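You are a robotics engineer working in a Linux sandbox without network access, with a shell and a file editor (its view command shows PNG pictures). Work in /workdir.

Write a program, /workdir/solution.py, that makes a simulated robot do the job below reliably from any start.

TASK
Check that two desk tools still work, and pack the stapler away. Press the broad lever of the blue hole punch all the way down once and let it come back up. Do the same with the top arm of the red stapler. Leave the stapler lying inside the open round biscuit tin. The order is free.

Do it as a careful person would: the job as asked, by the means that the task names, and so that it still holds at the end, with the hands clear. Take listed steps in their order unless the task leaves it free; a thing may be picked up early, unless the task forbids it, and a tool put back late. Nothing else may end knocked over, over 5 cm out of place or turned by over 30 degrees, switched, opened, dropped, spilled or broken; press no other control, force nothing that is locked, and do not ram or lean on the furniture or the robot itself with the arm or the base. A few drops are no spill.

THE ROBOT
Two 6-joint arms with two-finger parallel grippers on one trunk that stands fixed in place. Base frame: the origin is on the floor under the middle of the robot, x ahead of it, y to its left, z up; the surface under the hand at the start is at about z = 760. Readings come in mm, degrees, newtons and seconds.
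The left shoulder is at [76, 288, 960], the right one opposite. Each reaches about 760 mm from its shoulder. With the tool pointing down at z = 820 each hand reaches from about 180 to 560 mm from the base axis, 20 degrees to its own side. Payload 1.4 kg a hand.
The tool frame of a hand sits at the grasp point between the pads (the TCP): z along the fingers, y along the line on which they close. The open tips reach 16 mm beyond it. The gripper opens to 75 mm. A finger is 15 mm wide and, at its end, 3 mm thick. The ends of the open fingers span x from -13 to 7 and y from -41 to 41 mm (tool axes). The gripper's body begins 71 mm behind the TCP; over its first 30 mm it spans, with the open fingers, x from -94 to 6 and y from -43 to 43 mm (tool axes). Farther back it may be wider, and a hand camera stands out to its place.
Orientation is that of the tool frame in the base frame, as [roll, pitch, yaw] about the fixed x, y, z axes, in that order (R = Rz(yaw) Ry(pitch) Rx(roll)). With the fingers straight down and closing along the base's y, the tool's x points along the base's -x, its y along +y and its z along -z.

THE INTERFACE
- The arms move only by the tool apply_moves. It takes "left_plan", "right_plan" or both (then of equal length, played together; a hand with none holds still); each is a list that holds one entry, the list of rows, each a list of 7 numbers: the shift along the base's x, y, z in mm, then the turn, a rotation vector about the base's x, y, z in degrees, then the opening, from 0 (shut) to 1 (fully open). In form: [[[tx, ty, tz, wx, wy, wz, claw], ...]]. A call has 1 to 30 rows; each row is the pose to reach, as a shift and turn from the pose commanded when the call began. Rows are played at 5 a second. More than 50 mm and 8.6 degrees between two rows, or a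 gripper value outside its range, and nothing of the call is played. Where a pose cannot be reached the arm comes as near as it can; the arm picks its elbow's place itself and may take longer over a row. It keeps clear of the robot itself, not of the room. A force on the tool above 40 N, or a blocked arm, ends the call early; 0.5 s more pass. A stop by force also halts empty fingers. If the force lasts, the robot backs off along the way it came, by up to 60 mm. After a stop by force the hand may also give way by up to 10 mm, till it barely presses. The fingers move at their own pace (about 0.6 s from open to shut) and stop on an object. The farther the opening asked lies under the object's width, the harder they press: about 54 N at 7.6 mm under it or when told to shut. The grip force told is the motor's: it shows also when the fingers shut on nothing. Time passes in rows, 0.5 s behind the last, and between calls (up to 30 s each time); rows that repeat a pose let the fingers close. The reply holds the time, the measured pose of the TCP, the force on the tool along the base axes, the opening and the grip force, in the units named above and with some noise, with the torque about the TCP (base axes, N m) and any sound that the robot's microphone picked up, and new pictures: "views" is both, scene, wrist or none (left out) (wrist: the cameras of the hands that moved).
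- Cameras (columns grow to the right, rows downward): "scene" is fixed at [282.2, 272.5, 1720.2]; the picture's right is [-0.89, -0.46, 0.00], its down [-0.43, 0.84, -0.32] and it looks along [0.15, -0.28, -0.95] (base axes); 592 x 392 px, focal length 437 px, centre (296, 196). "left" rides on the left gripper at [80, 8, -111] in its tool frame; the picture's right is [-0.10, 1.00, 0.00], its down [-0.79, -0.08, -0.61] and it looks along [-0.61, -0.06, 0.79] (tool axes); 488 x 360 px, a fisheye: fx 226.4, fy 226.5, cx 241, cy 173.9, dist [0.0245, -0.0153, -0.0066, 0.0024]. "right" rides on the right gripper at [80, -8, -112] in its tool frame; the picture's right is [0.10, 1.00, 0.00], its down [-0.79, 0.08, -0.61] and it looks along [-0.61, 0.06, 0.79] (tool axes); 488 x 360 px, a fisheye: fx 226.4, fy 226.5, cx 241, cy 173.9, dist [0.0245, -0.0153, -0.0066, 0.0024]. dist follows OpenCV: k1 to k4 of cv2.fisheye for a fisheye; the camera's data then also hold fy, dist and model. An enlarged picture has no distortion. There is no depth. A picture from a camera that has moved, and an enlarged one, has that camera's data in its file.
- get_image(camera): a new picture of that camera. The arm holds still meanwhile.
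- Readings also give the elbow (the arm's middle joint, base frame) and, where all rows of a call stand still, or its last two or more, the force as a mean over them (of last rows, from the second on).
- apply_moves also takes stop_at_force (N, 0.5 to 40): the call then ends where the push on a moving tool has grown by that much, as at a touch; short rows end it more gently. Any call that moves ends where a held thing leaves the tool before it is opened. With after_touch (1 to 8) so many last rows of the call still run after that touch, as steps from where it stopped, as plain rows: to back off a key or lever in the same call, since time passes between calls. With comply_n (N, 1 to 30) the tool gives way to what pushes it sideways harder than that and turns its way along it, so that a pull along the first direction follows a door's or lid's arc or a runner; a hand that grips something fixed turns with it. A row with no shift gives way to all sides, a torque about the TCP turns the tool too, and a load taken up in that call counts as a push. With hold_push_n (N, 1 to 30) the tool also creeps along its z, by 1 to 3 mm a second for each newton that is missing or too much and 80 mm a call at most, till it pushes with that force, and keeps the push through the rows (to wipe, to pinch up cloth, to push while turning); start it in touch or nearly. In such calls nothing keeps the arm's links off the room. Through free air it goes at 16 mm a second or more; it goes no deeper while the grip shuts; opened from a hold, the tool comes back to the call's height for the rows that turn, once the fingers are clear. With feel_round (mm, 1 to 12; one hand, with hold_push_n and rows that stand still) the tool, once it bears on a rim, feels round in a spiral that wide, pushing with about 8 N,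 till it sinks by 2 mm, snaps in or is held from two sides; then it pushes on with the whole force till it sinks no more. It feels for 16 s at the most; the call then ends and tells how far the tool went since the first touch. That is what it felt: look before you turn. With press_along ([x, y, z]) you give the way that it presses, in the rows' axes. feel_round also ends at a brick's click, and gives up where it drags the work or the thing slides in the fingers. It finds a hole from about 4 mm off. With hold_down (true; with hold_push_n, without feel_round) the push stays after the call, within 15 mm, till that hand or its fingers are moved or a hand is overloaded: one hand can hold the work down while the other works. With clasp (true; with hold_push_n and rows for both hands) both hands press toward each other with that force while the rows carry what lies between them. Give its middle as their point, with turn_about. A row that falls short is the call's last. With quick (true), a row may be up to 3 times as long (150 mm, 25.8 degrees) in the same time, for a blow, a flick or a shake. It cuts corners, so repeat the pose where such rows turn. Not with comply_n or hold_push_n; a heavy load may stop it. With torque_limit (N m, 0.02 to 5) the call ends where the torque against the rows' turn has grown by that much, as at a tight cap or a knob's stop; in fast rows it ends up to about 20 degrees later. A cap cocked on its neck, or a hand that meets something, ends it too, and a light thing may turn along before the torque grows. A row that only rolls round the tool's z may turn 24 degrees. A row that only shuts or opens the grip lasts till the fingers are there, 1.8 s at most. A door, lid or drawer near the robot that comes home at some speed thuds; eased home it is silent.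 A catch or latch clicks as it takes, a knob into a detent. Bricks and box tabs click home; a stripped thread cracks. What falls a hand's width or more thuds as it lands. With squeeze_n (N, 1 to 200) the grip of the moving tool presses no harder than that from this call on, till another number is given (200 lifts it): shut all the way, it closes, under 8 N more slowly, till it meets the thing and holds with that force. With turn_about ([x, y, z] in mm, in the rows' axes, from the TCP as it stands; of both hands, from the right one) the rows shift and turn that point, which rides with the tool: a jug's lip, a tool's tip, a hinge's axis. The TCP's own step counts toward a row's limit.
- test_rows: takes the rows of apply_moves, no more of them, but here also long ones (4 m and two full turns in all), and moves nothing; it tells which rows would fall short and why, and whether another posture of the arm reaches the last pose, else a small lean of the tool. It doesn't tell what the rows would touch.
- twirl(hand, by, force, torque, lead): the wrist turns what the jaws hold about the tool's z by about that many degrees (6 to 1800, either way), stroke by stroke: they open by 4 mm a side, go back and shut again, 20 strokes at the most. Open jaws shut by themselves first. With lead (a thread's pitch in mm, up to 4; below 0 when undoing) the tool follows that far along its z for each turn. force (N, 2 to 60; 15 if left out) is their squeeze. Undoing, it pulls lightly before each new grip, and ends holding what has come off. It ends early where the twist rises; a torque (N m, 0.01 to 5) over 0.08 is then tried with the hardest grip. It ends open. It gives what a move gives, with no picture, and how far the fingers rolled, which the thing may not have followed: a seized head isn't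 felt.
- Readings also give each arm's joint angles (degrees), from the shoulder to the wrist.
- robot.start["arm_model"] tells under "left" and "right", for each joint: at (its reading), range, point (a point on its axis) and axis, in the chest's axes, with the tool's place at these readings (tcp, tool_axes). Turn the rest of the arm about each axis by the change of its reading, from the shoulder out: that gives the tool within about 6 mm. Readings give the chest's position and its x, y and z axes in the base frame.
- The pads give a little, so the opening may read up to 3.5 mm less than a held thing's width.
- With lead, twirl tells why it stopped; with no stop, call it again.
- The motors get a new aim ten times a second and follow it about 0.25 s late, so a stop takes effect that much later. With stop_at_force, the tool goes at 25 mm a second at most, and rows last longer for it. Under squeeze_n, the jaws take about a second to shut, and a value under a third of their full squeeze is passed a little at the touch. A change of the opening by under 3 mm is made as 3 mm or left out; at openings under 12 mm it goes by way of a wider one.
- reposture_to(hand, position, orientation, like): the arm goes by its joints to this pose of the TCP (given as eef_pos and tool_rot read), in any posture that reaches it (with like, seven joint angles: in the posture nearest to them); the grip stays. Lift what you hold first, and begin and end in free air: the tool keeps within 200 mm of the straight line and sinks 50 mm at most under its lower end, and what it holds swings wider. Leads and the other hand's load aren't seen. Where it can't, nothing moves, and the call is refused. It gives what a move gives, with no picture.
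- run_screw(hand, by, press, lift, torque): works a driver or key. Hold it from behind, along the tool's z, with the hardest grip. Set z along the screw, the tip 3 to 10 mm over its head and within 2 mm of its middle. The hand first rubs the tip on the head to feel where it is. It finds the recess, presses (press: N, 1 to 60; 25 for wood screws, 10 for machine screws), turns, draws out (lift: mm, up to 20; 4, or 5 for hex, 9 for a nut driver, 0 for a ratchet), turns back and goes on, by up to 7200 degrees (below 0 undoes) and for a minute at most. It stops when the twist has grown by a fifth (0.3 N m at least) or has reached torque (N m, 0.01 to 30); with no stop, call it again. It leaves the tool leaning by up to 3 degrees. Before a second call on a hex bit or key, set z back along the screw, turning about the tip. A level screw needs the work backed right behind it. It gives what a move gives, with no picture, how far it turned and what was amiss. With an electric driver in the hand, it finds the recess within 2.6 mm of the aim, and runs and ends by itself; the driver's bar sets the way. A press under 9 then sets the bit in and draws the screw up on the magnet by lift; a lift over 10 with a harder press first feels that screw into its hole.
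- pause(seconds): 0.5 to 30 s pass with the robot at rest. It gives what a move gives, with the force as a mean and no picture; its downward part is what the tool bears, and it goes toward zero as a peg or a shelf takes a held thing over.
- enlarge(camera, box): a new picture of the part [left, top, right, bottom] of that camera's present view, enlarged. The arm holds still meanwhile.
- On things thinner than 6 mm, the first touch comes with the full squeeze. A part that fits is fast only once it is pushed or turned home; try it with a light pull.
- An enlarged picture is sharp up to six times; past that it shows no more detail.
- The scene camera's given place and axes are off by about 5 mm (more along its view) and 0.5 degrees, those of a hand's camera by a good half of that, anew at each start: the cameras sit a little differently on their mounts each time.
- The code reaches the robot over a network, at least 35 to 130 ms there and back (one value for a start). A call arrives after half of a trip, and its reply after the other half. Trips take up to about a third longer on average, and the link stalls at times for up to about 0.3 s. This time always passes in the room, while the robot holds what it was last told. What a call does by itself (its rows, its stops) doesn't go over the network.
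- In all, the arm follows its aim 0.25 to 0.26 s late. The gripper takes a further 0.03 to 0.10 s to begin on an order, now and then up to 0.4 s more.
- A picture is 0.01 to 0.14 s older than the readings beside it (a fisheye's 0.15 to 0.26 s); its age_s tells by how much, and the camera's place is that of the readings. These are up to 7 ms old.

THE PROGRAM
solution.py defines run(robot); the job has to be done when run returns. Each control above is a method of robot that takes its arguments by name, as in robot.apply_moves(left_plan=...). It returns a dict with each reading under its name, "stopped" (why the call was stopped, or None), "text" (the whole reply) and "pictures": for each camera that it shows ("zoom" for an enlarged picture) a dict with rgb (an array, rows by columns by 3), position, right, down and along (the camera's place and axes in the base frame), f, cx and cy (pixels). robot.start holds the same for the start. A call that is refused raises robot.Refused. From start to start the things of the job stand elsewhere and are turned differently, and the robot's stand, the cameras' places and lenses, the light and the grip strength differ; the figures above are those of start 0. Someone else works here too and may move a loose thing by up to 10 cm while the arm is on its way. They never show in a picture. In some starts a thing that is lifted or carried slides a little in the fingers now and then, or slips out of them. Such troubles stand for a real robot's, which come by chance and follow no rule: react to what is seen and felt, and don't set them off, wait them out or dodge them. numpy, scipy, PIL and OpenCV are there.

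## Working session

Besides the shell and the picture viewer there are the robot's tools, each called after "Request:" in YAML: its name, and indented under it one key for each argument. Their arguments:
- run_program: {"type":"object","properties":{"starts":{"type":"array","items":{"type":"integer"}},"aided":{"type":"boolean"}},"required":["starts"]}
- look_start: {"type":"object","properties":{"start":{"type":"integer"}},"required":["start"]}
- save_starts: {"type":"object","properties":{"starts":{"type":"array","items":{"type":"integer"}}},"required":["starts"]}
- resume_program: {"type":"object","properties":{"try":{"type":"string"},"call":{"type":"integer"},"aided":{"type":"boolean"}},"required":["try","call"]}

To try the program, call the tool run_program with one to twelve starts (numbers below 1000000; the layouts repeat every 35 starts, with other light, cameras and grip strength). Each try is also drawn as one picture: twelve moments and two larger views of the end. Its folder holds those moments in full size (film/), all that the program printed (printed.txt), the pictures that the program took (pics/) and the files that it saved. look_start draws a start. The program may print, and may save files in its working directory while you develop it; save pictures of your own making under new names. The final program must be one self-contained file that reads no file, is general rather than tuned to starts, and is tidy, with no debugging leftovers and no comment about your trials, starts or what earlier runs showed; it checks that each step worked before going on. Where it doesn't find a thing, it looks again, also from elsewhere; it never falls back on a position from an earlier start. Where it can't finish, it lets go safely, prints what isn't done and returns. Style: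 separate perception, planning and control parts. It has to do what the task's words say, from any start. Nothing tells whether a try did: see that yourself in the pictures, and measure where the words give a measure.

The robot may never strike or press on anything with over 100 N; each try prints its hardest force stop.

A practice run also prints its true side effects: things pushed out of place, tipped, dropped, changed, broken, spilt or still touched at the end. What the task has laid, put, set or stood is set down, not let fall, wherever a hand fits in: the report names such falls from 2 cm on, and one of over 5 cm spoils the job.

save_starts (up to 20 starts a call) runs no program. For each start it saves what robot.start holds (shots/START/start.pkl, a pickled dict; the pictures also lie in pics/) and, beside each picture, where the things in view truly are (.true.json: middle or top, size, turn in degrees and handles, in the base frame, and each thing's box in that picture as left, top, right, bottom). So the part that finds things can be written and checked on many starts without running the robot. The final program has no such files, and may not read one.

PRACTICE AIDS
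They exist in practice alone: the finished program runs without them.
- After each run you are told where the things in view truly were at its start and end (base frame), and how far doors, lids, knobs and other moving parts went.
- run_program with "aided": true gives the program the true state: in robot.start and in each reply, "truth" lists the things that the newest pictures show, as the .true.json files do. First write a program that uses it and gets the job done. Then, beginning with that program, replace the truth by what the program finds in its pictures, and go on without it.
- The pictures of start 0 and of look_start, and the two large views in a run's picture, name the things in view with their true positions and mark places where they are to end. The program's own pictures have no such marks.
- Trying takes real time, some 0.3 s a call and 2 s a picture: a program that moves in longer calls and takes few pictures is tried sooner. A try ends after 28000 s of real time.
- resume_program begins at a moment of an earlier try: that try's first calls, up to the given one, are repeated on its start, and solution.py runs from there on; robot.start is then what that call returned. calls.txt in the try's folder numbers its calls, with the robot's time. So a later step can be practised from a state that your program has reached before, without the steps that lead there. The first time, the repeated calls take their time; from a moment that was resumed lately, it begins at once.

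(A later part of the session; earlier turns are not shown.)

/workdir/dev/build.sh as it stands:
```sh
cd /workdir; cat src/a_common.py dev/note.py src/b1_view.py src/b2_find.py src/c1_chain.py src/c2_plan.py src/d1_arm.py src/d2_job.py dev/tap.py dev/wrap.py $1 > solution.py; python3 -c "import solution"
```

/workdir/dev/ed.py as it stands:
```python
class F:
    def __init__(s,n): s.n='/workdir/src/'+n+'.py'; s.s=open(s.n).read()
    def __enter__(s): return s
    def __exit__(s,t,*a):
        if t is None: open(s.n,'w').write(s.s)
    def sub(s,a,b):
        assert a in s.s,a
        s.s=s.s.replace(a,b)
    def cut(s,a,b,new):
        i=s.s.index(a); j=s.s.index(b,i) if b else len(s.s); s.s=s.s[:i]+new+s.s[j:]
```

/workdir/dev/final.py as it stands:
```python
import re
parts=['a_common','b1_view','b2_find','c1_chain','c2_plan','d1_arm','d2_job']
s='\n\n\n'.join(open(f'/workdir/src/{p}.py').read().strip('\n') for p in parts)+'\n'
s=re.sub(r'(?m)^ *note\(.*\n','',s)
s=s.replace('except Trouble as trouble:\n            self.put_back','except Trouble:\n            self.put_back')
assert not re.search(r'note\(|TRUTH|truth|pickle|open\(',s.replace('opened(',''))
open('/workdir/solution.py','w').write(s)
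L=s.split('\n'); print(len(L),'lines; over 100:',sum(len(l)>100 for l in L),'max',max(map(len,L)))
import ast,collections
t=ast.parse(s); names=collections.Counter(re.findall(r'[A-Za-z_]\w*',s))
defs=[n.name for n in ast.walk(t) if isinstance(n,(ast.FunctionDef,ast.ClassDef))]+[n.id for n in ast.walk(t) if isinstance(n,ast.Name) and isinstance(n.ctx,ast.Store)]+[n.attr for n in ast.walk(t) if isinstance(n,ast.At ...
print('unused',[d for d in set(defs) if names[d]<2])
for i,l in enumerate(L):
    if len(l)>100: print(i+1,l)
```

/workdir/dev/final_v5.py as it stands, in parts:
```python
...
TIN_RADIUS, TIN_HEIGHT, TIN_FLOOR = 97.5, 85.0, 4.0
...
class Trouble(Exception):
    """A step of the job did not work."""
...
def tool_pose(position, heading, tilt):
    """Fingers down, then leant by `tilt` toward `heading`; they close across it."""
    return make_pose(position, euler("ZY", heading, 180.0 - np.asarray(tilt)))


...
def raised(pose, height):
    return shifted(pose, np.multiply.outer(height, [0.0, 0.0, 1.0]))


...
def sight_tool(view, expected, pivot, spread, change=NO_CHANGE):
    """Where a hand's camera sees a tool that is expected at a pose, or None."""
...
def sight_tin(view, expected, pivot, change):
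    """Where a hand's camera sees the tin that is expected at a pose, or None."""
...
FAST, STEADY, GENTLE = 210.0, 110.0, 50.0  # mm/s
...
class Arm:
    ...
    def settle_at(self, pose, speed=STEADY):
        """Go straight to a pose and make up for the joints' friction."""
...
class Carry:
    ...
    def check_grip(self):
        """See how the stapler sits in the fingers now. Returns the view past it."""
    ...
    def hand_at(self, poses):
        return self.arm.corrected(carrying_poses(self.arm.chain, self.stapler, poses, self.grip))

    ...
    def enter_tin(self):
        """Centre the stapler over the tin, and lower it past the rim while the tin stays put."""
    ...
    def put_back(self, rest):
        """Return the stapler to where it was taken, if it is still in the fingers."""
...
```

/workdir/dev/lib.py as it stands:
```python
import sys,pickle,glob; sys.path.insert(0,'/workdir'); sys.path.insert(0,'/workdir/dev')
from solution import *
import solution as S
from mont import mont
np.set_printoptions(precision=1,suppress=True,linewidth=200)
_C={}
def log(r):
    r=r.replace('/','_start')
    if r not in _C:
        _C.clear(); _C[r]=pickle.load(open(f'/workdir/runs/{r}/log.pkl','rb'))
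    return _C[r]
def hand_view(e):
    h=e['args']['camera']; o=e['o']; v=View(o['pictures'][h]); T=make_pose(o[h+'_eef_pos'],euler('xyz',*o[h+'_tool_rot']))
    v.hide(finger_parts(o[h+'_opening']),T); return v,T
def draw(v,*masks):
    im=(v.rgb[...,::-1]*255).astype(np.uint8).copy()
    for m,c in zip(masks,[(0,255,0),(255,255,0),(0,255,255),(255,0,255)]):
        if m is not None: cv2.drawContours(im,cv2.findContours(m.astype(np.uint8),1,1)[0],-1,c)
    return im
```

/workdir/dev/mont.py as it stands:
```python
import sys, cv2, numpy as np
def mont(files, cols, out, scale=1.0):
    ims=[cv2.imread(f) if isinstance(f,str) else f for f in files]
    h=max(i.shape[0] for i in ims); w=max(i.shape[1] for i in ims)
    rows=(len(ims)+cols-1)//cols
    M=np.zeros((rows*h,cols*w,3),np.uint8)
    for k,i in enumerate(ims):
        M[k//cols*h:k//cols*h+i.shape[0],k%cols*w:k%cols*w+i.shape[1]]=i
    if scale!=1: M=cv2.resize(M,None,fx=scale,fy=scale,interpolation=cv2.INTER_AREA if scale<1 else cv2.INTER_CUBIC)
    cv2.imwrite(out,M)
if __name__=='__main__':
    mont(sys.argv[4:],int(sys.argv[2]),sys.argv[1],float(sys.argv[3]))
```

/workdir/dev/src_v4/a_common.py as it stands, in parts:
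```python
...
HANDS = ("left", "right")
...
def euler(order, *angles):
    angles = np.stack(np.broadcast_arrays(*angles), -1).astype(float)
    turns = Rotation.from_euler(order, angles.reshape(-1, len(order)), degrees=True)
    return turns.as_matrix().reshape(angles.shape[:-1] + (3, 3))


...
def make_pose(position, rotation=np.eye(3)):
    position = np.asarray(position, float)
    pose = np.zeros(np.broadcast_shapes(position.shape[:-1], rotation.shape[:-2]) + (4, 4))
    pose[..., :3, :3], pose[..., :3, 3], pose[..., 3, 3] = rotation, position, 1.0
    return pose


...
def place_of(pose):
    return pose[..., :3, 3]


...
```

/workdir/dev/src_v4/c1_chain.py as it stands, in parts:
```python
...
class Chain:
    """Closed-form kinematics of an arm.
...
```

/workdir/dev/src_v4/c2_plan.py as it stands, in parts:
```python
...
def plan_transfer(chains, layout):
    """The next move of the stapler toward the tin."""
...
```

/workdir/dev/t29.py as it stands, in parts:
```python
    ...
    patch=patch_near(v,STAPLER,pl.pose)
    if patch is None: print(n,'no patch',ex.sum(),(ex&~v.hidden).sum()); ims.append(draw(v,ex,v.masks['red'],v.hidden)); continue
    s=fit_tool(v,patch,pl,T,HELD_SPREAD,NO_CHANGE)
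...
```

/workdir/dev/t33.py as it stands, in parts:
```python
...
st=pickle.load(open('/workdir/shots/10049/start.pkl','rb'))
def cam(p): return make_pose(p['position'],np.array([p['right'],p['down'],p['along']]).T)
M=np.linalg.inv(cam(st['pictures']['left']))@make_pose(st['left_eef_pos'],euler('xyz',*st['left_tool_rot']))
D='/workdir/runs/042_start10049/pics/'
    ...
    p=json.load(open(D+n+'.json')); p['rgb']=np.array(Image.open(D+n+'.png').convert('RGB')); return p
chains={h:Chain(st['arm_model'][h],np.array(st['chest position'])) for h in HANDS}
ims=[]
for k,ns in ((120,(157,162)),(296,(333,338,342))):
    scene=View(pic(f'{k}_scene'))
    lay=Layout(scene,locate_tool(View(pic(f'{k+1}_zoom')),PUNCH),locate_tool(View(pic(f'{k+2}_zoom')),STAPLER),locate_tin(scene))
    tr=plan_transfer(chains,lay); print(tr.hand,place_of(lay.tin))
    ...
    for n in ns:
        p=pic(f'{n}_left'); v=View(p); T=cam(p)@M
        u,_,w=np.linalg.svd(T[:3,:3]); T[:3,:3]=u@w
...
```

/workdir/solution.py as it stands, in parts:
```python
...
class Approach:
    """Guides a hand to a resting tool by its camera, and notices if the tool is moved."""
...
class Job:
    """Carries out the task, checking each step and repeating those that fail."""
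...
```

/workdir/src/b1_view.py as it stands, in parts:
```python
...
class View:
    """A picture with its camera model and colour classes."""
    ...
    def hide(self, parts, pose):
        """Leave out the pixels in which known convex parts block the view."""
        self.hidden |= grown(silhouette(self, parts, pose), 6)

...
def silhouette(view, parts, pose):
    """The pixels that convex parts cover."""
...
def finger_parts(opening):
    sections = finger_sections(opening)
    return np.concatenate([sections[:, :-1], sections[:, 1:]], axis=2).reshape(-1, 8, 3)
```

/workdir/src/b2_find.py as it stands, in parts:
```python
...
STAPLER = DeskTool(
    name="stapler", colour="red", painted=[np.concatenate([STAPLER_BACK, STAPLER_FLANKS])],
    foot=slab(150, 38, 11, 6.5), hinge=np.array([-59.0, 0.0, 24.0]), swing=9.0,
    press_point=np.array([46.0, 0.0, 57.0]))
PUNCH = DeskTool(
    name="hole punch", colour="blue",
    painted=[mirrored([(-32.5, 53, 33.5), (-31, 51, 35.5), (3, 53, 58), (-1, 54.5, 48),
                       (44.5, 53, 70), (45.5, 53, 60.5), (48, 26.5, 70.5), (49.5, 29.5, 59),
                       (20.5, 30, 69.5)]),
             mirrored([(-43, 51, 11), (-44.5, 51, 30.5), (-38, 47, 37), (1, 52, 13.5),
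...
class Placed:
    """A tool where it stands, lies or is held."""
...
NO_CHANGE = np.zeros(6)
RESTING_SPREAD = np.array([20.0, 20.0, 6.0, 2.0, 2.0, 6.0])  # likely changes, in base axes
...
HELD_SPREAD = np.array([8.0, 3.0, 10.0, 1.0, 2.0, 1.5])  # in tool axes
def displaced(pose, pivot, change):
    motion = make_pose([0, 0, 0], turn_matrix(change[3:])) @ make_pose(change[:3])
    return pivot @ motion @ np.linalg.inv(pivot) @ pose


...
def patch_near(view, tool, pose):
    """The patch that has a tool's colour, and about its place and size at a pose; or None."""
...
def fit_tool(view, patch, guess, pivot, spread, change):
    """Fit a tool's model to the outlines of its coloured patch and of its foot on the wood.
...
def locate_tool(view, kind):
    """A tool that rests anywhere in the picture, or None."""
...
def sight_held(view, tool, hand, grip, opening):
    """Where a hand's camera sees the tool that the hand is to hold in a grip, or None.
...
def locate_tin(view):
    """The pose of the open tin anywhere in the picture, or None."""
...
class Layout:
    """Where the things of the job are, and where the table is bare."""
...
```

View /workdir/dev/m1.png

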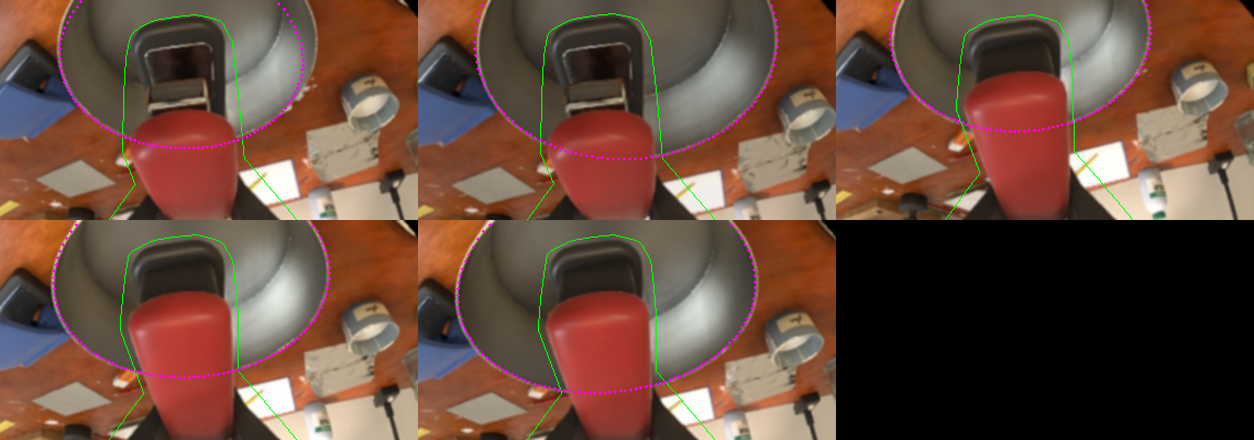

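```bash
cd /workdir/runs && ls 042_start10050/pics | grep scene.png | tr '\n' ' '; python3 /workdir/dev/mont.py /workdir/dev/m1.png 4 0.55 042_start10049/pics/{184,218,251,357}_scene.png $(ls 042_start10050/pics/*_scene.png | tail -n +5 | sed -n '1,3p;$p'); cmp /workdir/solution.py /workdir/dev/final_v5.py && echo same
```

```text
000_scene.png 003_scene.png 038_scene.png 072_scene.png 107_scene.png 123_scene.png 170_scene.png 204_scene.png 271_scene.png same
```

View /workdir/dev/m1.png

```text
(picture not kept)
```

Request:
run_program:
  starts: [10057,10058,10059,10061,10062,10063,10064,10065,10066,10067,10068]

```text
start 10057: the program ran to its end; ended at 151 s after 117 calls; force stops 0; side effects: none; picture: runs/046_start10057/film.png
truly, at the start (base frame, mm): hole punch lever middle [430.0, -50.0, 818.0], turned to -0.0 degrees (shut 0.0, open 16.0); stapler arm middle [389.0, -247.0, 801.0], turned to -0.0 degrees (shut 0.0, open 9.0); stapler middle [389.0, -246.0, 776.0], turned -91.0 degrees; biscuit tin middle [423.0, 166.0, 802.0], turned 173.0 degrees; lid middle [420.0, 430.0, 777.0], turned -90.0 degrees; hole punch middle [440.0, -50.0, 779.0], turned -90.0 degrees; glue pot middle [655.0, 335.0, 783.0], turned -90.0 degrees
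truly, at the end (base frame, mm): hole punch lever middle [430.0, -50.0, 818.0], turned to -0.0 degrees (shut 0.0, open 16.0); stapler arm middle [422.0, 168.0, 805.0], turned to -0.0 degrees (shut 0.0, open 9.0); stapler middle [423.0, 169.0, 780.0], turned -130.0 degrees; biscuit tin middle [423.0, 166.0, 802.0], turned 173.0 degrees; lid middle [420.0, 430.0, 777.0], turned -90.0 degrees; ruler middle [630.0, -610.0, 761.0], turned -88.0 degrees; sponge middle [665.0, 480.0, 775.0]; cotton rag middle [646.0, 624.0, 770.0], its own corners [[684.0, 668.0, 761.0], [737.0, 605.0, 761.0], [581.0, 543.0, 761.0], [607.0, 651.0, 765.0]], 64% lying open; glue pot middle [655.0, 335.0, 783.0], turned -90.0 degrees
truly, parts that move: hole punch lever turns from 0 (shut) to 16 (open) degrees: -0 at the start, -0 to 16 on the way, -0 at the end; stapler arm turns from 0 (shut) to 9 (open) degrees: -0 at the start, -0 to 9 on the way, -0 at the end
Done.

start 10058: the program ran to its end; ended at 332 s after 261 calls; force stops 0; side effects: none; picture: runs/046_start10058/film.png
truly, at the start (base frame, mm): hole punch lever middle [480.0, -100.0, 818.0], turned to -0.0 degrees (shut 0.0, open 16.0); stapler arm middle [443.0, -307.0, 801.0], turned to -0.0 degrees (shut 0.0, open 9.0); stapler middle [442.0, -306.0, 776.0], turned -32.0 degrees; biscuit tin middle [543.0, 102.0, 802.0], turned -82.0 degrees; lid middle [470.0, 380.0, 777.0], turned -90.0 degrees; hole punch middle [490.0, -100.0, 779.0], turned -90.0 degrees
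truly, at the end (base frame, mm): hole punch lever middle [480.0, -100.0, 818.0], turned to -0.0 degrees (shut 0.0, open 16.0); stapler arm middle [549.0, 102.0, 805.0], turned to -0.0 degrees (shut 0.0, open 9.0); stapler middle [550.0, 101.0, 780.0], turned 160.0 degrees; biscuit tin middle [543.0, 102.0, 802.0], turned -82.0 degrees; lid middle [470.0, 380.0, 777.0], turned -90.0 degrees
truly, parts that move: hole punch lever turns from 0 (shut) to 16 (open) degrees: -0 at the start, -0 to 16 on the way, -0 at the end; stapler arm turns from 0 (shut) to 9 (open) degrees: -0 at the start, -0 to 9 on the way, -0 at the end; front board turns from 90 (shut) to 0 (open) degrees: 0 at the start, 0 to 0 on the way, 0 at the end; cover spine turns from 90 (shut) to 0 (open) degrees: -0 at the start, -0 to -0 on the way, -0 at the end
Setback: stopped in row 5 (left hand): the held thing left the tool; the commanded pose is now the measured one.
Setback: stopped in row 7 (left hand): the held thing left the tool; the commanded pose is now the measured one.
Setback: the stapler has slid down in the fingers.
Done.

start 10059: the program ran to its end; ended at 155 s after 117 calls; force stops 0; side effects: none; picture: runs/046_start10059/film.png
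truly, at the start (base frame, mm): hole punch lever middle [480.0, -100.0, 818.0], turned to -0.0 degrees (shut 0.0, open 16.0); stapler arm middle [517.0, -268.0, 801.0], turned to -0.0 degrees (shut 0.0, open 9.0); stapler middle [517.0, -269.0, 776.0], turned 95.0 degrees; biscuit tin middle [430.0, 98.0, 802.0], turned 3.0 degrees; lid middle [470.0, 380.0, 777.0], turned -90.0 degrees; hole punch middle [490.0, -100.0, 779.0], turned -90.0 degrees
truly, at the end (base frame, mm): hole punch lever middle [480.0, -100.0, 818.0], turned to -0.0 degrees (shut 0.0, open 16.0); stapler arm middle [429.0, 99.0, 805.0], turned to -0.0 degrees (shut 0.0, open 9.0); stapler middle [428.0, 98.0, 780.0], turned 50.0 degrees; biscuit tin middle [430.0, 98.0, 802.0], turned 3.0 degrees; lid middle [470.0, 380.0, 777.0], turned -90.0 degrees
truly, parts that move: hole punch lever turns from 0 (shut) to 16 (open) degrees: -0 at the start, -0 to 16 on the way, -0 at the end; stapler arm turns from 0 (shut) to 9 (open) degrees: -0 at the start, -0 to 9 on the way, -0 at the end
Done.

start 10061: the program ran to its end; ended at 213 s after 161 calls; force stops 0; side effects: none; picture: runs/046_start10061/film.png
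truly, at the start (base frame, mm): hole punch lever middle [480.0, -50.0, 818.0], turned to -0.0 degrees (shut 0.0, open 16.0); stapler arm middle [494.0, -245.0, 801.0], turned to -0.0 degrees (shut 0.0, open 9.0); stapler middle [494.0, -244.0, 776.0], turned -74.0 degrees; biscuit tin middle [454.0, 203.0, 802.0], turned -82.0 degrees; lid middle [470.0, 430.0, 777.0], turned -90.0 degrees; hole punch middle [490.0, -50.0, 779.0], turned -90.0 degrees; glue pot middle [705.0, 335.0, 783.0], turned -90.0 degrees; grey board middle [695.0, -205.0, 761.0], turned -4.0 degrees; bone folder middle [704.0, 152.0, 763.0], turned -78.0 degrees; sponge middle [715.0, 480.0, 775.0]; eraser middle [680.0, -40.0, 766.0], turned -65.0 degrees; ruler middle [680.0, -610.0, 761.0], turned -88.0 degrees; iron weight middle [828.0, -338.0, 799.0], turned -90.0 degrees; foil sheet middle [824.0, 315.0, 761.0], its own corners [[776.0, 390.0, 761.0], [773.0, 241.0, 760.0], [873.0, 239.0, 760.0], [875.0, 389.0, 761.0]], 100% lying open
truly, at the end (base frame, mm): hole punch lever middle [480.0, -50.0, 818.0], turned to -0.0 degrees (shut 0.0, open 16.0); stapler arm middle [457.0, 203.0, 805.0], turned to -0.0 degrees (shut 0.0, open 9.0); stapler middle [459.0, 203.0, 780.0], turned 169.0 degrees; biscuit tin middle [454.0, 203.0, 802.0], turned -82.0 degrees; lid middle [470.0, 430.0, 777.0], turned -90.0 degrees
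truly, parts that move: hole punch lever turns from 0 (shut) to 16 (open) degrees: -0 at the start, -0 to 16 on the way, -0 at the end; stapler arm turns from 0 (shut) to 9 (open) degrees: -0 at the start, -0 to 9 on the way, -0 at the end
Done.

start 10062: the program ran to its end; ended at 210 s after 160 calls; force stops 0; side effects: none; picture: runs/046_start10062/film.png
truly, at the start (base frame, mm): hole punch lever middle [480.0, -50.0, 818.0], turned to -0.0 degrees (shut 0.0, open 16.0); stapler arm middle [588.0, -207.0, 801.0], turned to -0.0 degrees (shut 0.0, open 9.0); stapler middle [588.0, -206.0, 776.0], turned -102.0 degrees; biscuit tin middle [496.0, 189.0, 802.0], turned 80.0 degrees; lid middle [470.0, 430.0, 777.0], turned -90.0 degrees; hole punch middle [490.0, -50.0, 779.0], turned -90.0 degrees; glue pot middle [705.0, 335.0, 783.0], turned -90.0 degrees; grey board middle [695.0, -205.0, 761.0], turned -4.0 degrees; bone folder middle [704.0, 152.0, 763.0], turned -78.0 degrees; sponge middle [715.0, 480.0, 775.0]; eraser middle [680.0, -40.0, 766.0], turned -65.0 degrees; ruler middle [680.0, -610.0, 761.0], turned -88.0 degrees; iron weight middle [828.0, -338.0, 799.0], turned -90.0 degrees; foil sheet middle [824.0, 315.0, 761.0], its own corners [[776.0, 390.0, 761.0], [773.0, 241.0, 760.0], [873.0, 239.0, 760.0], [875.0, 389.0, 761.0]], 100% lying open
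truly, at the end (base frame, mm): hole punch lever middle [480.0, -50.0, 818.0], turned to -0.0 degrees (shut 0.0, open 16.0); stapler arm middle [494.0, 186.0, 805.0], turned to -0.0 degrees (shut 0.0, open 9.0); stapler middle [493.0, 186.0, 780.0], turned -12.0 degrees; biscuit tin middle [496.0, 189.0, 802.0], turned 80.0 degrees; lid middle [470.0, 430.0, 777.0], turned -90.0 degrees
truly, parts that move: hole punch lever turns from 0 (shut) to 16 (open) degrees: -0 at the start, -0 to 16 on the way, -0 at the end; stapler arm turns from 0 (shut) to 9 (open) degrees: -0 at the start, -0 to 9 on the way, -0 at the end; fifth signature turns from 0 (shut) to 175 (open) degrees: -0 at the start, -0 to -0 on the way, -0 at the end; third signature turns from 0 (shut) to 175 (open) degrees: -0 at the start, -0 to -0 on the way, -0 at the end; fourth signature turns from 0 (shut) to 175 (open) degrees: -0 at the start, -0 to -0 on the way, -0 at the end; second signature turns from 0 (shut) to 175 (open) degrees: -0 at the start, -0 to -0 on the way, -0 at the end
Done.

start 10063: the program ran to its end; ended at 177 s after 139 calls; force stops 0; side effects: none; picture: runs/046_start10063/film.png
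truly, at the start (base frame, mm): hole punch lever middle [480.0, -100.0, 818.0], turned to -0.0 degrees (shut 0.0, open 16.0); stapler arm middle [523.0, -306.0, 801.0], turned to -0.0 degrees (shut 0.0, open 9.0); stapler middle [523.0, -304.0, 776.0], turned -86.0 degrees; biscuit tin middle [474.0, 123.0, 802.0], turned -161.0 degrees; lid middle [470.0, 380.0, 777.0], turned -90.0 degrees; hole punch middle [490.0, -100.0, 779.0], turned -90.0 degrees
truly, at the end (base frame, mm): hole punch lever middle [480.0, -100.0, 818.0], turned to -0.0 degrees (shut 0.0, open 16.0); stapler arm middle [477.0, 127.0, 805.0], turned to -0.0 degrees (shut 0.0, open 9.0); stapler middle [478.0, 128.0, 780.0], turned -129.0 degrees; biscuit tin middle [474.0, 123.0, 802.0], turned -161.0 degrees; lid middle [470.0, 380.0, 777.0], turned -90.0 degrees
truly, parts that move: hole punch lever turns from 0 (shut) to 16 (open) degrees: -0 at the start, -0 to 16 on the way, -0 at the end; stapler arm turns from 0 (shut) to 9 (open) degrees: -0 at the start, -0 to 9 on the way, -0 at the end
Setback: the stapler is not where it was.
Done.

start 10064: the program ran to its end; ended at 282 s after 219 calls; force stops 0; side effects: none; picture: runs/046_start10064/film.png
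truly, at the start (base frame, mm): hole punch lever middle [480.0, 0.0, 818.0], turned to -0.0 degrees (shut 0.0, open 16.0); stapler arm middle [415.0, -195.0, 801.0], turned to -0.0 degrees (shut 0.0, open 9.0); stapler middle [415.0, -194.0, 776.0], turned -87.0 degrees; biscuit tin middle [464.0, 249.0, 802.0], turned -9.0 degrees; lid middle [470.0, 480.0, 777.0], turned -90.0 degrees; hole punch middle [490.0, 0.0, 779.0], turned -90.0 degrees; glue pot middle [705.0, 385.0, 783.0], turned -90.0 degrees; bone folder middle [704.0, 202.0, 763.0], turned -78.0 degrees; grey board middle [695.0, -155.0, 761.0], turned -4.0 degrees; ruler middle [680.0, -560.0, 761.0], turned -88.0 degrees; sponge middle [715.0, 530.0, 775.0]; eraser middle [680.0, 10.0, 766.0], turned -65.0 degrees; iron weight middle [828.0, -288.0, 799.0], turned -90.0 degrees; pencil middle [735.0, 25.0, 764.0], turned -96.0 degrees; foil sheet middle [824.0, 365.0, 761.0], its own corners [[776.0, 440.0, 761.0], [773.0, 291.0, 760.0], [873.0, 289.0, 760.0], [875.0, 439.0, 761.0]], 100% lying open
truly, at the end (base frame, mm): hole punch lever middle [480.0, 0.0, 818.0], turned to -0.0 degrees (shut 0.0, open 16.0); stapler arm middle [467.0, 252.0, 805.0], turned to -0.0 degrees (shut 0.0, open 9.0); stapler middle [468.0, 251.0, 780.0], turned 170.0 degrees; biscuit tin middle [464.0, 249.0, 802.0], turned -9.0 degrees; lid middle [470.0, 480.0, 777.0], turned -90.0 degrees; ruler middle [680.0, -560.0, 761.0], turned -88.0 degrees
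truly, parts that move: hole punch lever turns from 0 (shut) to 16 (open) degrees: -0 at the start, -0 to 16 on the way, -0 at the end; stapler arm turns from 0 (shut) to 9 (open) degrees: -0 at the start, -0 to 9 on the way, -0 at the end
Setback: the stapler is not where it was.
Done.

start 10065: the program ran to its end; ended at 215 s after 161 calls; force stops 0; side effects: none; picture: runs/046_start10065/film.png
truly, at the start (base frame, mm): hole punch lever middle [530.0, -50.0, 818.0], turned to -0.0 degrees (shut 0.0, open 16.0); stapler arm middle [472.0, -349.0, 801.0], turned to -0.0 degrees (shut 0.0, open 9.0); stapler middle [472.0, -350.0, 776.0], turned 93.0 degrees; biscuit tin middle [504.0, 185.0, 802.0], turned -24.0 degrees; lid middle [520.0, 430.0, 777.0], turned -90.0 degrees; hole punch middle [540.0, -50.0, 779.0], turned -90.0 degrees
truly, at the end (base frame, mm): hole punch lever middle [530.0, -50.0, 818.0], turned to -0.0 degrees (shut 0.0, open 16.0); stapler arm middle [508.0, 188.0, 805.0], turned to -0.0 degrees (shut 0.0, open 9.0); stapler middle [507.0, 188.0, 780.0], turned -20.0 degrees; biscuit tin middle [504.0, 185.0, 802.0], turned -24.0 degrees; lid middle [520.0, 430.0, 777.0], turned -90.0 degrees
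truly, parts that move: hole punch lever turns from 0 (shut) to 16 (open) degrees: -0 at the start, -0 to 16 on the way, -0 at the end; stapler arm turns from 0 (shut) to 9 (open) degrees: -0 at the start, -0 to 9 on the way, -0 at the end
Done.

start 10066: the program ran to its end; ended at 284 s after 221 calls; force stops 0; side effects: none; picture: runs/046_start10066/film.png
truly, at the start (base frame, mm): hole punch lever middle [530.0, -100.0, 818.0], turned to -0.0 degrees (shut 0.0, open 16.0); stapler arm middle [567.0, -325.0, 801.0], turned to -0.0 degrees (shut 0.0, open 9.0); stapler middle [568.0, -325.0, 776.0], turned -178.0 degrees; biscuit tin middle [578.0, 122.0, 802.0], turned -81.0 degrees; lid middle [520.0, 380.0, 777.0], turned -90.0 degrees; hole punch middle [540.0, -100.0, 779.0], turned -90.0 degrees; glue pot middle [755.0, 285.0, 783.0], turned -90.0 degrees; grey board middle [745.0, -255.0, 761.0], turned -4.0 degrees; sponge middle [765.0, 430.0, 775.0]; eraser middle [730.0, -90.0, 766.0], turned -65.0 degrees; bone folder middle [754.0, 102.0, 763.0], turned -78.0 degrees
truly, at the end (base frame, mm): hole punch lever middle [530.0, -100.0, 818.0], turned to -0.0 degrees (shut 0.0, open 16.0); stapler arm middle [582.0, 123.0, 805.0], turned to -0.0 degrees (shut 0.0, open 9.0); stapler middle [581.0, 123.0, 780.0], turned -21.0 degrees; biscuit tin middle [578.0, 122.0, 802.0], turned -81.0 degrees; lid middle [520.0, 380.0, 777.0], turned -90.0 degrees
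truly, parts that move: hole punch lever turns from 0 (shut) to 16 (open) degrees: -0 at the start, -0 to 16 on the way, -0 at the end; stapler arm turns from 0 (shut) to 9 (open) degrees: -0 at the start, -0 to 9 on the way, -0 at the end; front board turns from 90 (shut) to 0 (open) degrees: 0 at the start, 0 to 0 on the way, 0 at the end
Setback: the stapler is not where it was.
Setback: the stapler has slid down in the fingers.
Done.

start 10067: the program ran to its end; ended at 167 s after 137 calls; force stops 0; side effects: none; picture: runs/046_start10067/film.png
truly, at the start (base frame, mm): hole punch lever middle [430.0, -100.0, 818.0], turned to -0.0 degrees (shut 0.0, open 16.0); stapler arm middle [497.0, -285.0, 801.0], turned to -0.0 degrees (shut 0.0, open 9.0); stapler middle [497.0, -286.0, 776.0], turned 86.0 degrees; biscuit tin middle [409.0, 92.0, 802.0], turned -106.0 degrees; lid middle [420.0, 380.0, 777.0], turned -90.0 degrees; hole punch middle [440.0, -100.0, 779.0], turned -90.0 degrees; glue pot middle [655.0, 285.0, 783.0], turned -90.0 degrees
truly, at the end (base frame, mm): hole punch lever middle [430.0, -100.0, 818.0], turned to -0.0 degrees (shut 0.0, open 16.0); stapler arm middle [408.0, 96.0, 805.0], turned to -0.0 degrees (shut 0.0, open 9.0); stapler middle [409.0, 97.0, 780.0], turned -130.0 degrees; biscuit tin middle [409.0, 92.0, 802.0], turned -106.0 degrees; lid middle [420.0, 380.0, 777.0], turned -90.0 degrees; cotton rag middle [646.0, 574.0, 770.0], its own corners [[684.0, 618.0, 761.0], [737.0, 554.0, 761.0], [581.0, 493.0, 761.0], [607.0, 601.0, 765.0]], 64% lying open; sponge middle [665.0, 430.0, 775.0]; ruler middle [630.0, -660.0, 761.0], turned -88.0 degrees
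truly, parts that move: hole punch lever turns from 0 (shut) to 16 (open) degrees: -0 at the start, -0 to 16 on the way, -0 at the end; stapler arm turns from 0 (shut) to 9 (open) degrees: -0 at the start, -0 to 9 on the way, -0 at the end
Setback: the stapler is not where it was.
Done.

start 10068: the program ran to its end; ended at 385 s after 279 calls; force stops 0; side effects: none; picture: runs/046_start10068/film.png
truly, at the start (base frame, mm): hole punch lever middle [480.0, 0.0, 818.0], turned to -0.0 degrees (shut 0.0, open 16.0); stapler arm middle [511.0, -275.0, 801.0], turned to -0.0 degrees (shut 0.0, open 9.0); stapler middle [510.0, -274.0, 776.0], turned -52.0 degrees; biscuit tin middle [467.0, 224.0, 802.0], turned -128.0 degrees; lid middle [470.0, 480.0, 777.0], turned -90.0 degrees; hole punch middle [490.0, 0.0, 779.0], turned -90.0 degrees; glue pot middle [705.0, 385.0, 783.0], turned -90.0 degrees; bone folder middle [705.0, 202.0, 763.0], turned -78.0 degrees; sponge middle [715.0, 530.0, 775.0]; eraser middle [680.0, 10.0, 766.0], turned -65.0 degrees; foil sheet middle [824.0, 364.0, 761.0], its own corners [[776.0, 440.0, 761.0], [773.0, 290.0, 760.0], [873.0, 289.0, 760.0], [876.0, 438.0, 761.0]], 100% lying open
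truly, at the end (base frame, mm): hole punch lever middle [480.0, 0.0, 818.0], turned to -0.0 degrees (shut 0.0, open 16.0); stapler arm middle [470.0, 219.0, 805.0], turned to -0.0 degrees (shut 0.0, open 9.0); stapler middle [471.0, 219.0, 780.0], turned 169.0 degrees; biscuit tin middle [467.0, 224.0, 802.0], turned -128.0 degrees; lid middle [470.0, 480.0, 777.0], turned -90.0 degrees; ruler middle [680.0, -560.0, 761.0], turned -88.0 degrees
truly, parts that move: hole punch lever turns from 0 (shut) to 16 (open) degrees: -0 at the start, -0 to 16 on the way, -0 at the end; stapler arm turns from 0 (shut) to 9 (open) degrees: -0 at the start, -0 to 9 on the way, -0 at the end; third signature turns from 0 (shut) to 175 (open) degrees: -0 at the start, -0 to -0 on the way, -0 at the end; fifth signature turns from 0 (shut) to 175 (open) degrees: -0 at the start, -0 to -0 on the way, -0 at the end; fourth signature turns from 0 (shut) to 175 (open) degrees: -0 at the start, -0 to -0 on the way, -0 at the end
Setback: the stapler is not where it was.
Setback: stopped in row 4 (left hand): the held thing left the tool; the commanded pose is now the measured one.
Setback: the stapler does not sit well in the fingers.
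Setback: the stapler does not sit well in the fingers.
Done.
```

```bash
cd /workdir/runs && for s in 10068 10064; do ls 046_start$s/pics | grep png | grep -v zoom | sed 's/.png//; s/_left/L/; s/_right/R/; s/_scene/S/' | tr '\n' ' '; echo; done
cd 046_start10068/pics && python3 - <<'EOF'
import sys,glob,cv2; sys.path.insert(0,'/workdir/dev')
from mont import mont
fs=sorted(glob.glob('*_left.png'))[-24:]
ims=[]
for f in fs:
    im=cv2.imread(f)[0:270,120:360].copy(); cv2.putText(im,f[:3],(4,22),0,0.8,(0,255,255),2); ims.append(im)
mont(ims,8,'/workdir/dev/m1.png',0.7)
EOF
```

```text
000L 000R 000S 004S 011L 016L 023L 037L 040S 047R 052R 055S 062R 067R 073R 086R 089S 096R 100R 105R 110R 114R 119R 123R 139S 146L 150L 155L 158L 162L 168L 174S 181L 185L 189L 195L 199L 220S 226L 231L 235L 240L 245L 256S 262L 265L 272L 276L 280L 284L 288L 292L 296L 299L 305L 316S 
000L 000R 000S 003S 010L 016L 024L 036L 039S 046R 049R 056R 070R 073S 080R 083R 088R 092R 097R 102R 105R 120S 127L 132L 136S 143R 146R 150R 155R 159R 164R 168R 185S 191L 196L 201L 204L 209L 214L 219L 223L 227L 231L 234L 248S 
```

View /workdir/dev/m1.png

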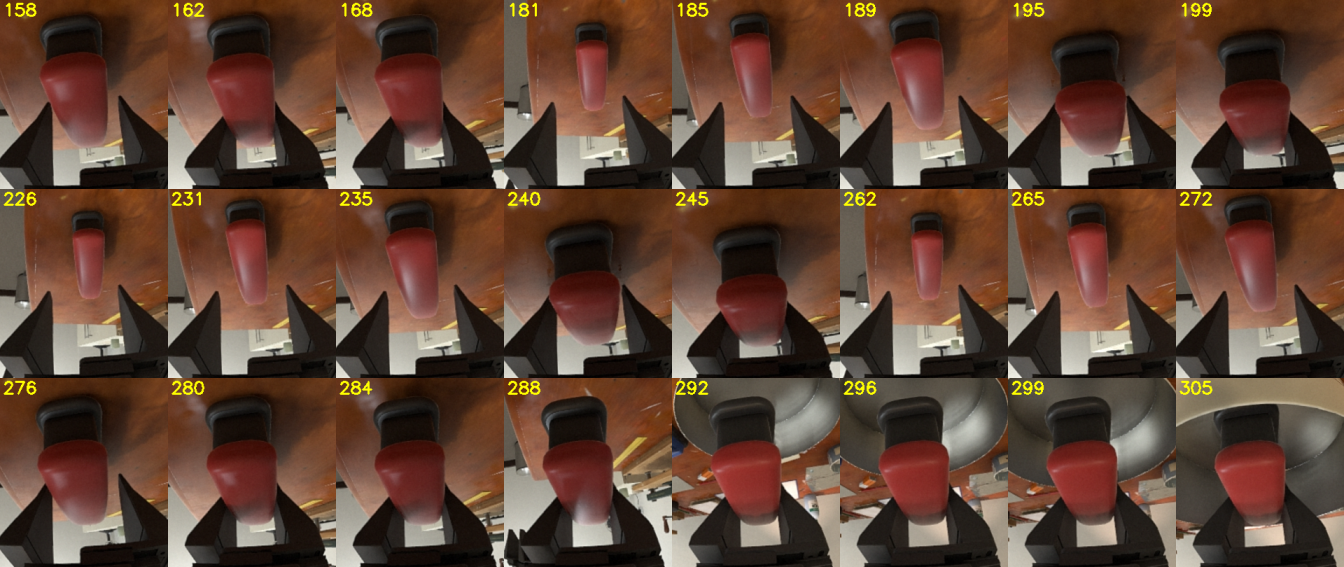

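Request:
save_starts:
  starts: [10068]

```text
shots/10068: start.pkl, pics/000_scene.true.json, pics/000_right.true.json, pics/000_left.true.json
```

```bash
cd /workdir/dev && cat > t34.py <<'EOF'
from lib import *
import json
from PIL import Image
st=pickle.load(open('/workdir/shots/10068/start.pkl','rb'))
def cam(p): return make_pose(p['position'],np.array([p['right'],p['down'],p['along']]).T)
M=np.linalg.inv(cam(st['pictures']['left']))@make_pose(st['left_eef_pos'],euler('xyz',*st['left_tool_rot']))
D='/workdir/runs/046_start10068/pics/'
def pic(n):
    p=json.load(open(D+n+'.json')); p['rgb']=np.array(Image.open(D+n+'.png').convert('RGB')); return p
def hv(n,op):
    p=pic(f'{n}_left'); v=View(p); T=cam(p)@M
    u,_,w=np.linalg.svd(T[:3,:3]); T[:3,:3]=u@w; v.hide(finger_parts(op),T); return v,T
chains={h:Chain(st['arm_model'][h],np.array(st['chest position'])) for h in HANDS}
ims=[]
for k,ns in ((139,(146,150,155,158,162)),(174,(181,185,189,195,199)),(220,(226,231,235,240,245)),(256,(262,265,272,276,280))):
    scene=View(pic(f'{k}_scene'))
    lay=Layout(scene,locate_tool(View(pic(f'{k+1}_zoom')),PUNCH),locate_tool(View(pic(f'{k+2}_zoom')),STAPLER),locate_tin(scene))
    tr=plan_transfer(chains,lay); print('grip',place_of(tr.grip),round(np.degrees(np.arcsin(-tr.grip[2,0]))))
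    ch=NO_CHANGE
    for j,n in enumerate(ns):
        v,T=hv(n,66 if j<4 else 34.7); pv=make_pose(place_of(T))
        if j<2: ex=lay.stapler; a=(pv,RESTING_SPREAD,ch)
        elif j<4: ex=Placed(STAPLER,last); a=(pv,RESTING_SPREAD,NO_CHANGE)
        else: sight_held(v,STAPLER,T,tr.grip,34.7); ex=Placed(STAPLER,T@np.linalg.inv(tr.grip),False); a=(T,HELD_SPREAD,NO_CHANGE)
        patch=patch_near(v,STAPLER,displaced(ex.pose,a[0],a[2]))
        if patch is None: print(n,'no patch'); continue
        s=fit_tool(v,patch,ex,*a)
        if j<2: ch=s.change; last=s.pose
        print(' ',n,'z %.0f'%T[2,3],s.change,round(s.misfit,2),'hand in stapler',place_of(np.linalg.inv(s.pose)@T))
        if k in(174,220): ims.append(draw(v,silhouette(v,STAPLER.painted+[STAPLER.foot],s.pose),patch,v.hidden)[0:250,140:340])
mont(ims,5,'m1.png',1.2)
EOF
python3 t34.py
```

```text
grip [ 0.  0. 34.] 35
  146 z 873 [ 11.6 -12.9   0.1   2.3  -1.3  -1.7] 0.44 hand in stapler [-62.4  -5.7 113.2]
  150 z 852 [ 10.2 -13.6   1.4   3.   -1.4  -2. ] 0.46 hand in stapler [-35.2   2.2  90.3]
  155 z 824 [-0.2 -0.7  0.9 -0.1  0.2  0.1] 0.5 hand in stapler [-16.7   1.3  61.9]
  158 z 797 [-0.3 -1.8  0.3  0.8 -0.9  0.7] 0.7 hand in stapler [-0.   0.1 37. ]
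  162 z 797 [-1.5 -1.4 -1.8  0.1 -0.9 -0.4] 0.38 hand in stapler [-0.2  1.4 31.6]
grip [ 0.  0. 34.] 35
  181 z 868 [ 11.8 -13.    1.2   2.5  -1.4  -1.8] 0.46 hand in stapler [-63.9  -4.4 106.5]
  185 z 849 [ 10.1 -13.8   1.7   2.9  -1.9  -1.9] 0.42 hand in stapler [-34.7   0.9  87.1]
  189 z 822 [-0.6 -1.3  1.   0.1 -0.   0.1] 0.57 hand in stapler [-14.3  -0.6  60.3]
  195 z 786 [-0.2 -0.9  0.5  0.6  0.3 -0.3] 0.88 hand in stapler [-0.5 -1.8 25. ]
  199 z 787 [ 17.6  -0.5 -12.4  -0.1  -1.8  -0.1] 3.43 hand in stapler [21.5  0.5 34. ]
grip [ 0.  0. 34.] 35
  226 z 868 [ 10.8 -13.5   1.2   2.7  -1.5  -1.9] 0.41 hand in stapler [-64.3  -5.1 107.1]
  231 z 851 [ 10.  -14.2   2.1   3.1  -1.7  -1.9] 0.41 hand in stapler [-33.2   1.1  88.7]
  235 z 823 [-0.3 -1.1  0.4 -0.2 -0.2  0.2] 0.54 hand in stapler [-16.    0.7  61.4]
  240 z 785 [-0.9 -1.1  0.3  0.4 -0.4 -0.3] 0.87 hand in stapler [-0.2 -0.6 24.1]
  245 z 784 [14.6  0.5 -8.  -0.  -1.2 -0. ] 3.37 hand in stapler [16.6 -0.5 35.8]
grip [ 0.  0. 34.] 35
  262 z 868 [ 10.6 -14.1   0.5   2.4  -1.7  -1.9] 0.45 hand in stapler [-65.6  -3.5 107.2]
  265 z 849 [ 10.5 -13.7   2.2   2.9  -1.2  -2.1] 0.44 hand in stapler [-35.6   0.2  86.5]
  272 z 832 [ 0.  -1.   0.8  0.1 -0.3  0.2] 0.64 hand in stapler [-16.5   1.2  69.6]
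  276 z 795 [-0.7 -2.  -0.1  0.5 -1.1 -0.1] 0.8 hand in stapler [ 1.8  1.7 34. ]
  280 z 795 [-4.2 -0.1 -6.2  0.3 -0.2 -1.3] 0.4 hand in stapler [ 0.1  0.1 26.5]
```

View /workdir/dev/m1.png

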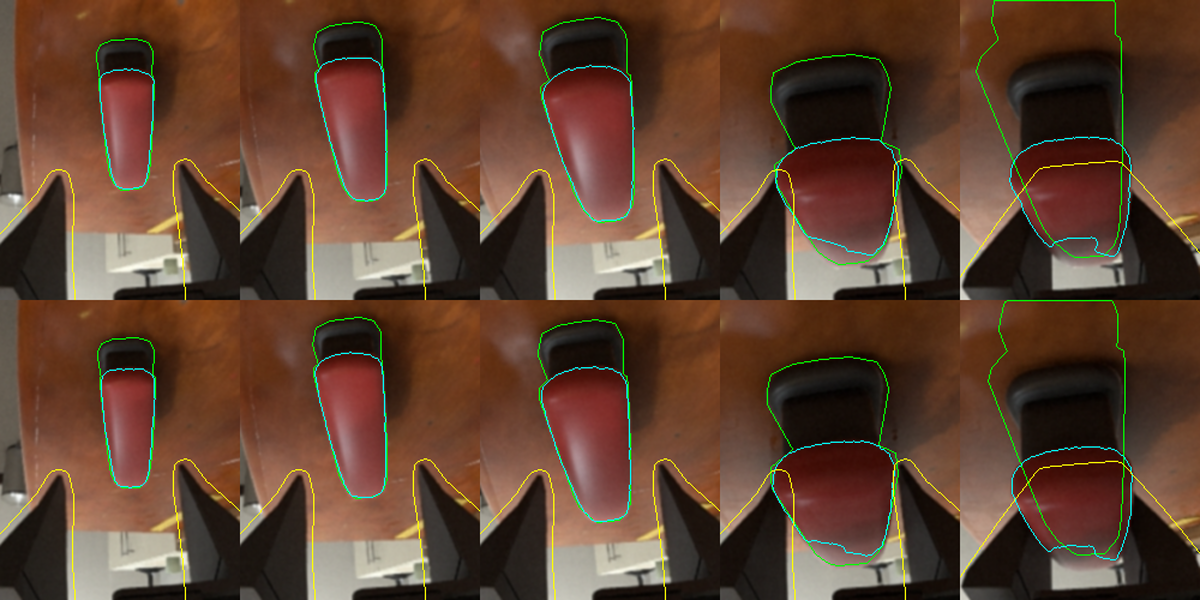

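```bash
cd /workdir/dev && cp -r ../src src_v5 && python3 - <<'EOF'
from ed import F
with F('b2_find') as f:
    f.sub('''    return sight_tool(view, planned, hand, HELD_SPREAD)
''','''    deeper = np.append(12.0 * grip[2, :3], np.zeros(3))
    fits = [sight_tool(view, planned, hand, HELD_SPREAD, start) for start in (NO_CHANGE, deeper)]
    return min(filter(None, fits), key=lambda fit: fit.misfit, default=None)
''')
with F('d2_job') as f:
    f.cut('    def enter_tin(self):','    def put_back(','''    def enter_tin(self):
        """Centre the stapler over the tin, and lower it past the rim once three looks agree."""
        arm, change, agreed = self.arm, NO_CHANGE, 0
        heights = (TIN_HEIGHT + 30.0, TIN_HEIGHT + 14.0, 45.0)
        arm.settle_at(arm.target)
        for _ in range(6):
            seen = sight_tin(self.check_grip(), self.layout.tin, arm.pivot, change)
            if seen is None:
                break
            same = change.any() and np.linalg.norm((seen.change - change)[:2]) < 15.0
            agreed = agreed + 1 if same else 0
            change, arm.offset = seen.change, seen.change[:3]
            arm.settle_at(self.hand_at(raised(self.transfer.goal, heights[agreed])), GENTLE)
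            if heights[agreed] < TIN_HEIGHT:
                return
        raise Trouble("the tin is not where it was")

''')
EOF
cd .. && python3 dev/final.py && cd dev && cat > t35.py <<'EOF'
from lib import *
import final_v5 as OLD, json
from PIL import Image
cases=[c for c in pickle.load(open('held.pkl','rb')) if c[0]>'011']
def est(fn,V,p,T,op,g):
    v=V(p); v.hide(finger_parts(op),T); s=fn(v,STAPLER,T,g,op)
    return None if s is None else place_of(np.linalg.inv(s.pose)@T)
def one(c):
    r,i,p,T,op,P=c; g=np.linalg.inv(P)@T
    ref=est(OLD.sight_held,OLD.View,p,T,op,g); out=[]
    for dz in (0,6,10,14):
        for fn,V in ((OLD.sight_held,OLD.View),(sight_held,View)):
            e=est(fn,V,p,T,op,raised(g,float(dz))); out.append(99 if e is None else np.linalg.norm(e-ref))
    return out
from multiprocessing import Pool
R=np.array(Pool(4).map(one,cases)); print(len(R),'columns: (old,new) for 0, 6, 10, 14 mm deeper than planned')
print('lost',(R==99).sum(0),'off>6',((R>6)&(R<99)).sum(0),'max at 0 new',R[:,1].max().round(1),np.percentile(R[:,1],[90,99]))
st=pickle.load(open('/workdir/shots/10068/start.pkl','rb'))
def cam(p): return make_pose(p['position'],np.array([p['right'],p['down'],p['along']]).T)
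M=np.linalg.inv(cam(st['pictures']['left']))@make_pose(st['left_eef_pos'],euler('xyz',*st['left_tool_rot']))
D='/workdir/runs/046_start10068/pics/'
for n in (162,199,245,280):
    p=json.load(open(D+f'{n}_left.json')); p['rgb']=np.array(Image.open(D+f'{n}_left.png').convert('RGB'))
    T=cam(p)@M; u,_,w=np.linalg.svd(T[:3,:3]); T[:3,:3]=u@w
    g=tool_pose([0,0,34],0,35); print(n,est(OLD.sight_held,OLD.View,p,T,34.7,g),est(sight_held,View,p,T,34.7,g))
EOF
time python3 t35.py
```

```text
1418 lines; over 100: 0 max 100
unused []
446 columns: (old,new) for 0, 6, 10, 14 mm deeper than planned
lost [ 0  0  0  0  0  0 31  0] off>6 [0 0 0 0 0 0 0 0] max at 0 new 0.4 [0.  0.1]
162 [-0.2  1.4 31.6] [-0.2  1.4 31.6]
199 None [-3.2 -1.  19.2]
245 None [-4.9 -1.3 17.4]
280 [ 0.1  0.1 26.5] [ 0.1  0.1 26.5]
real	1m52.897s
user	3m38.281s
sys	0m0.714s
```

```bash
cd /workdir && cp solution.py dev/final_v6.py && cat > dev/hook9.py <<'EOF'

Job.press=lambda self,kind,leeway: True
_st=sight_tin; _n=[0]
def sight_tin(*a):
    s=_st(*a); _n[0]+=1
    if _n[0]==1: s.change=s.change+[15,-17,0,0,0,0]
    print('tin look',_n[0],s.change[:2].round(),end='; ')
    return s
_hv=Approach.hover
Approach.hover=lambda self,*a: raised(_hv(self,*a),-10.0)
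EOF
sh dev/build.sh dev/hook9.py
```

```text
(no output)
```

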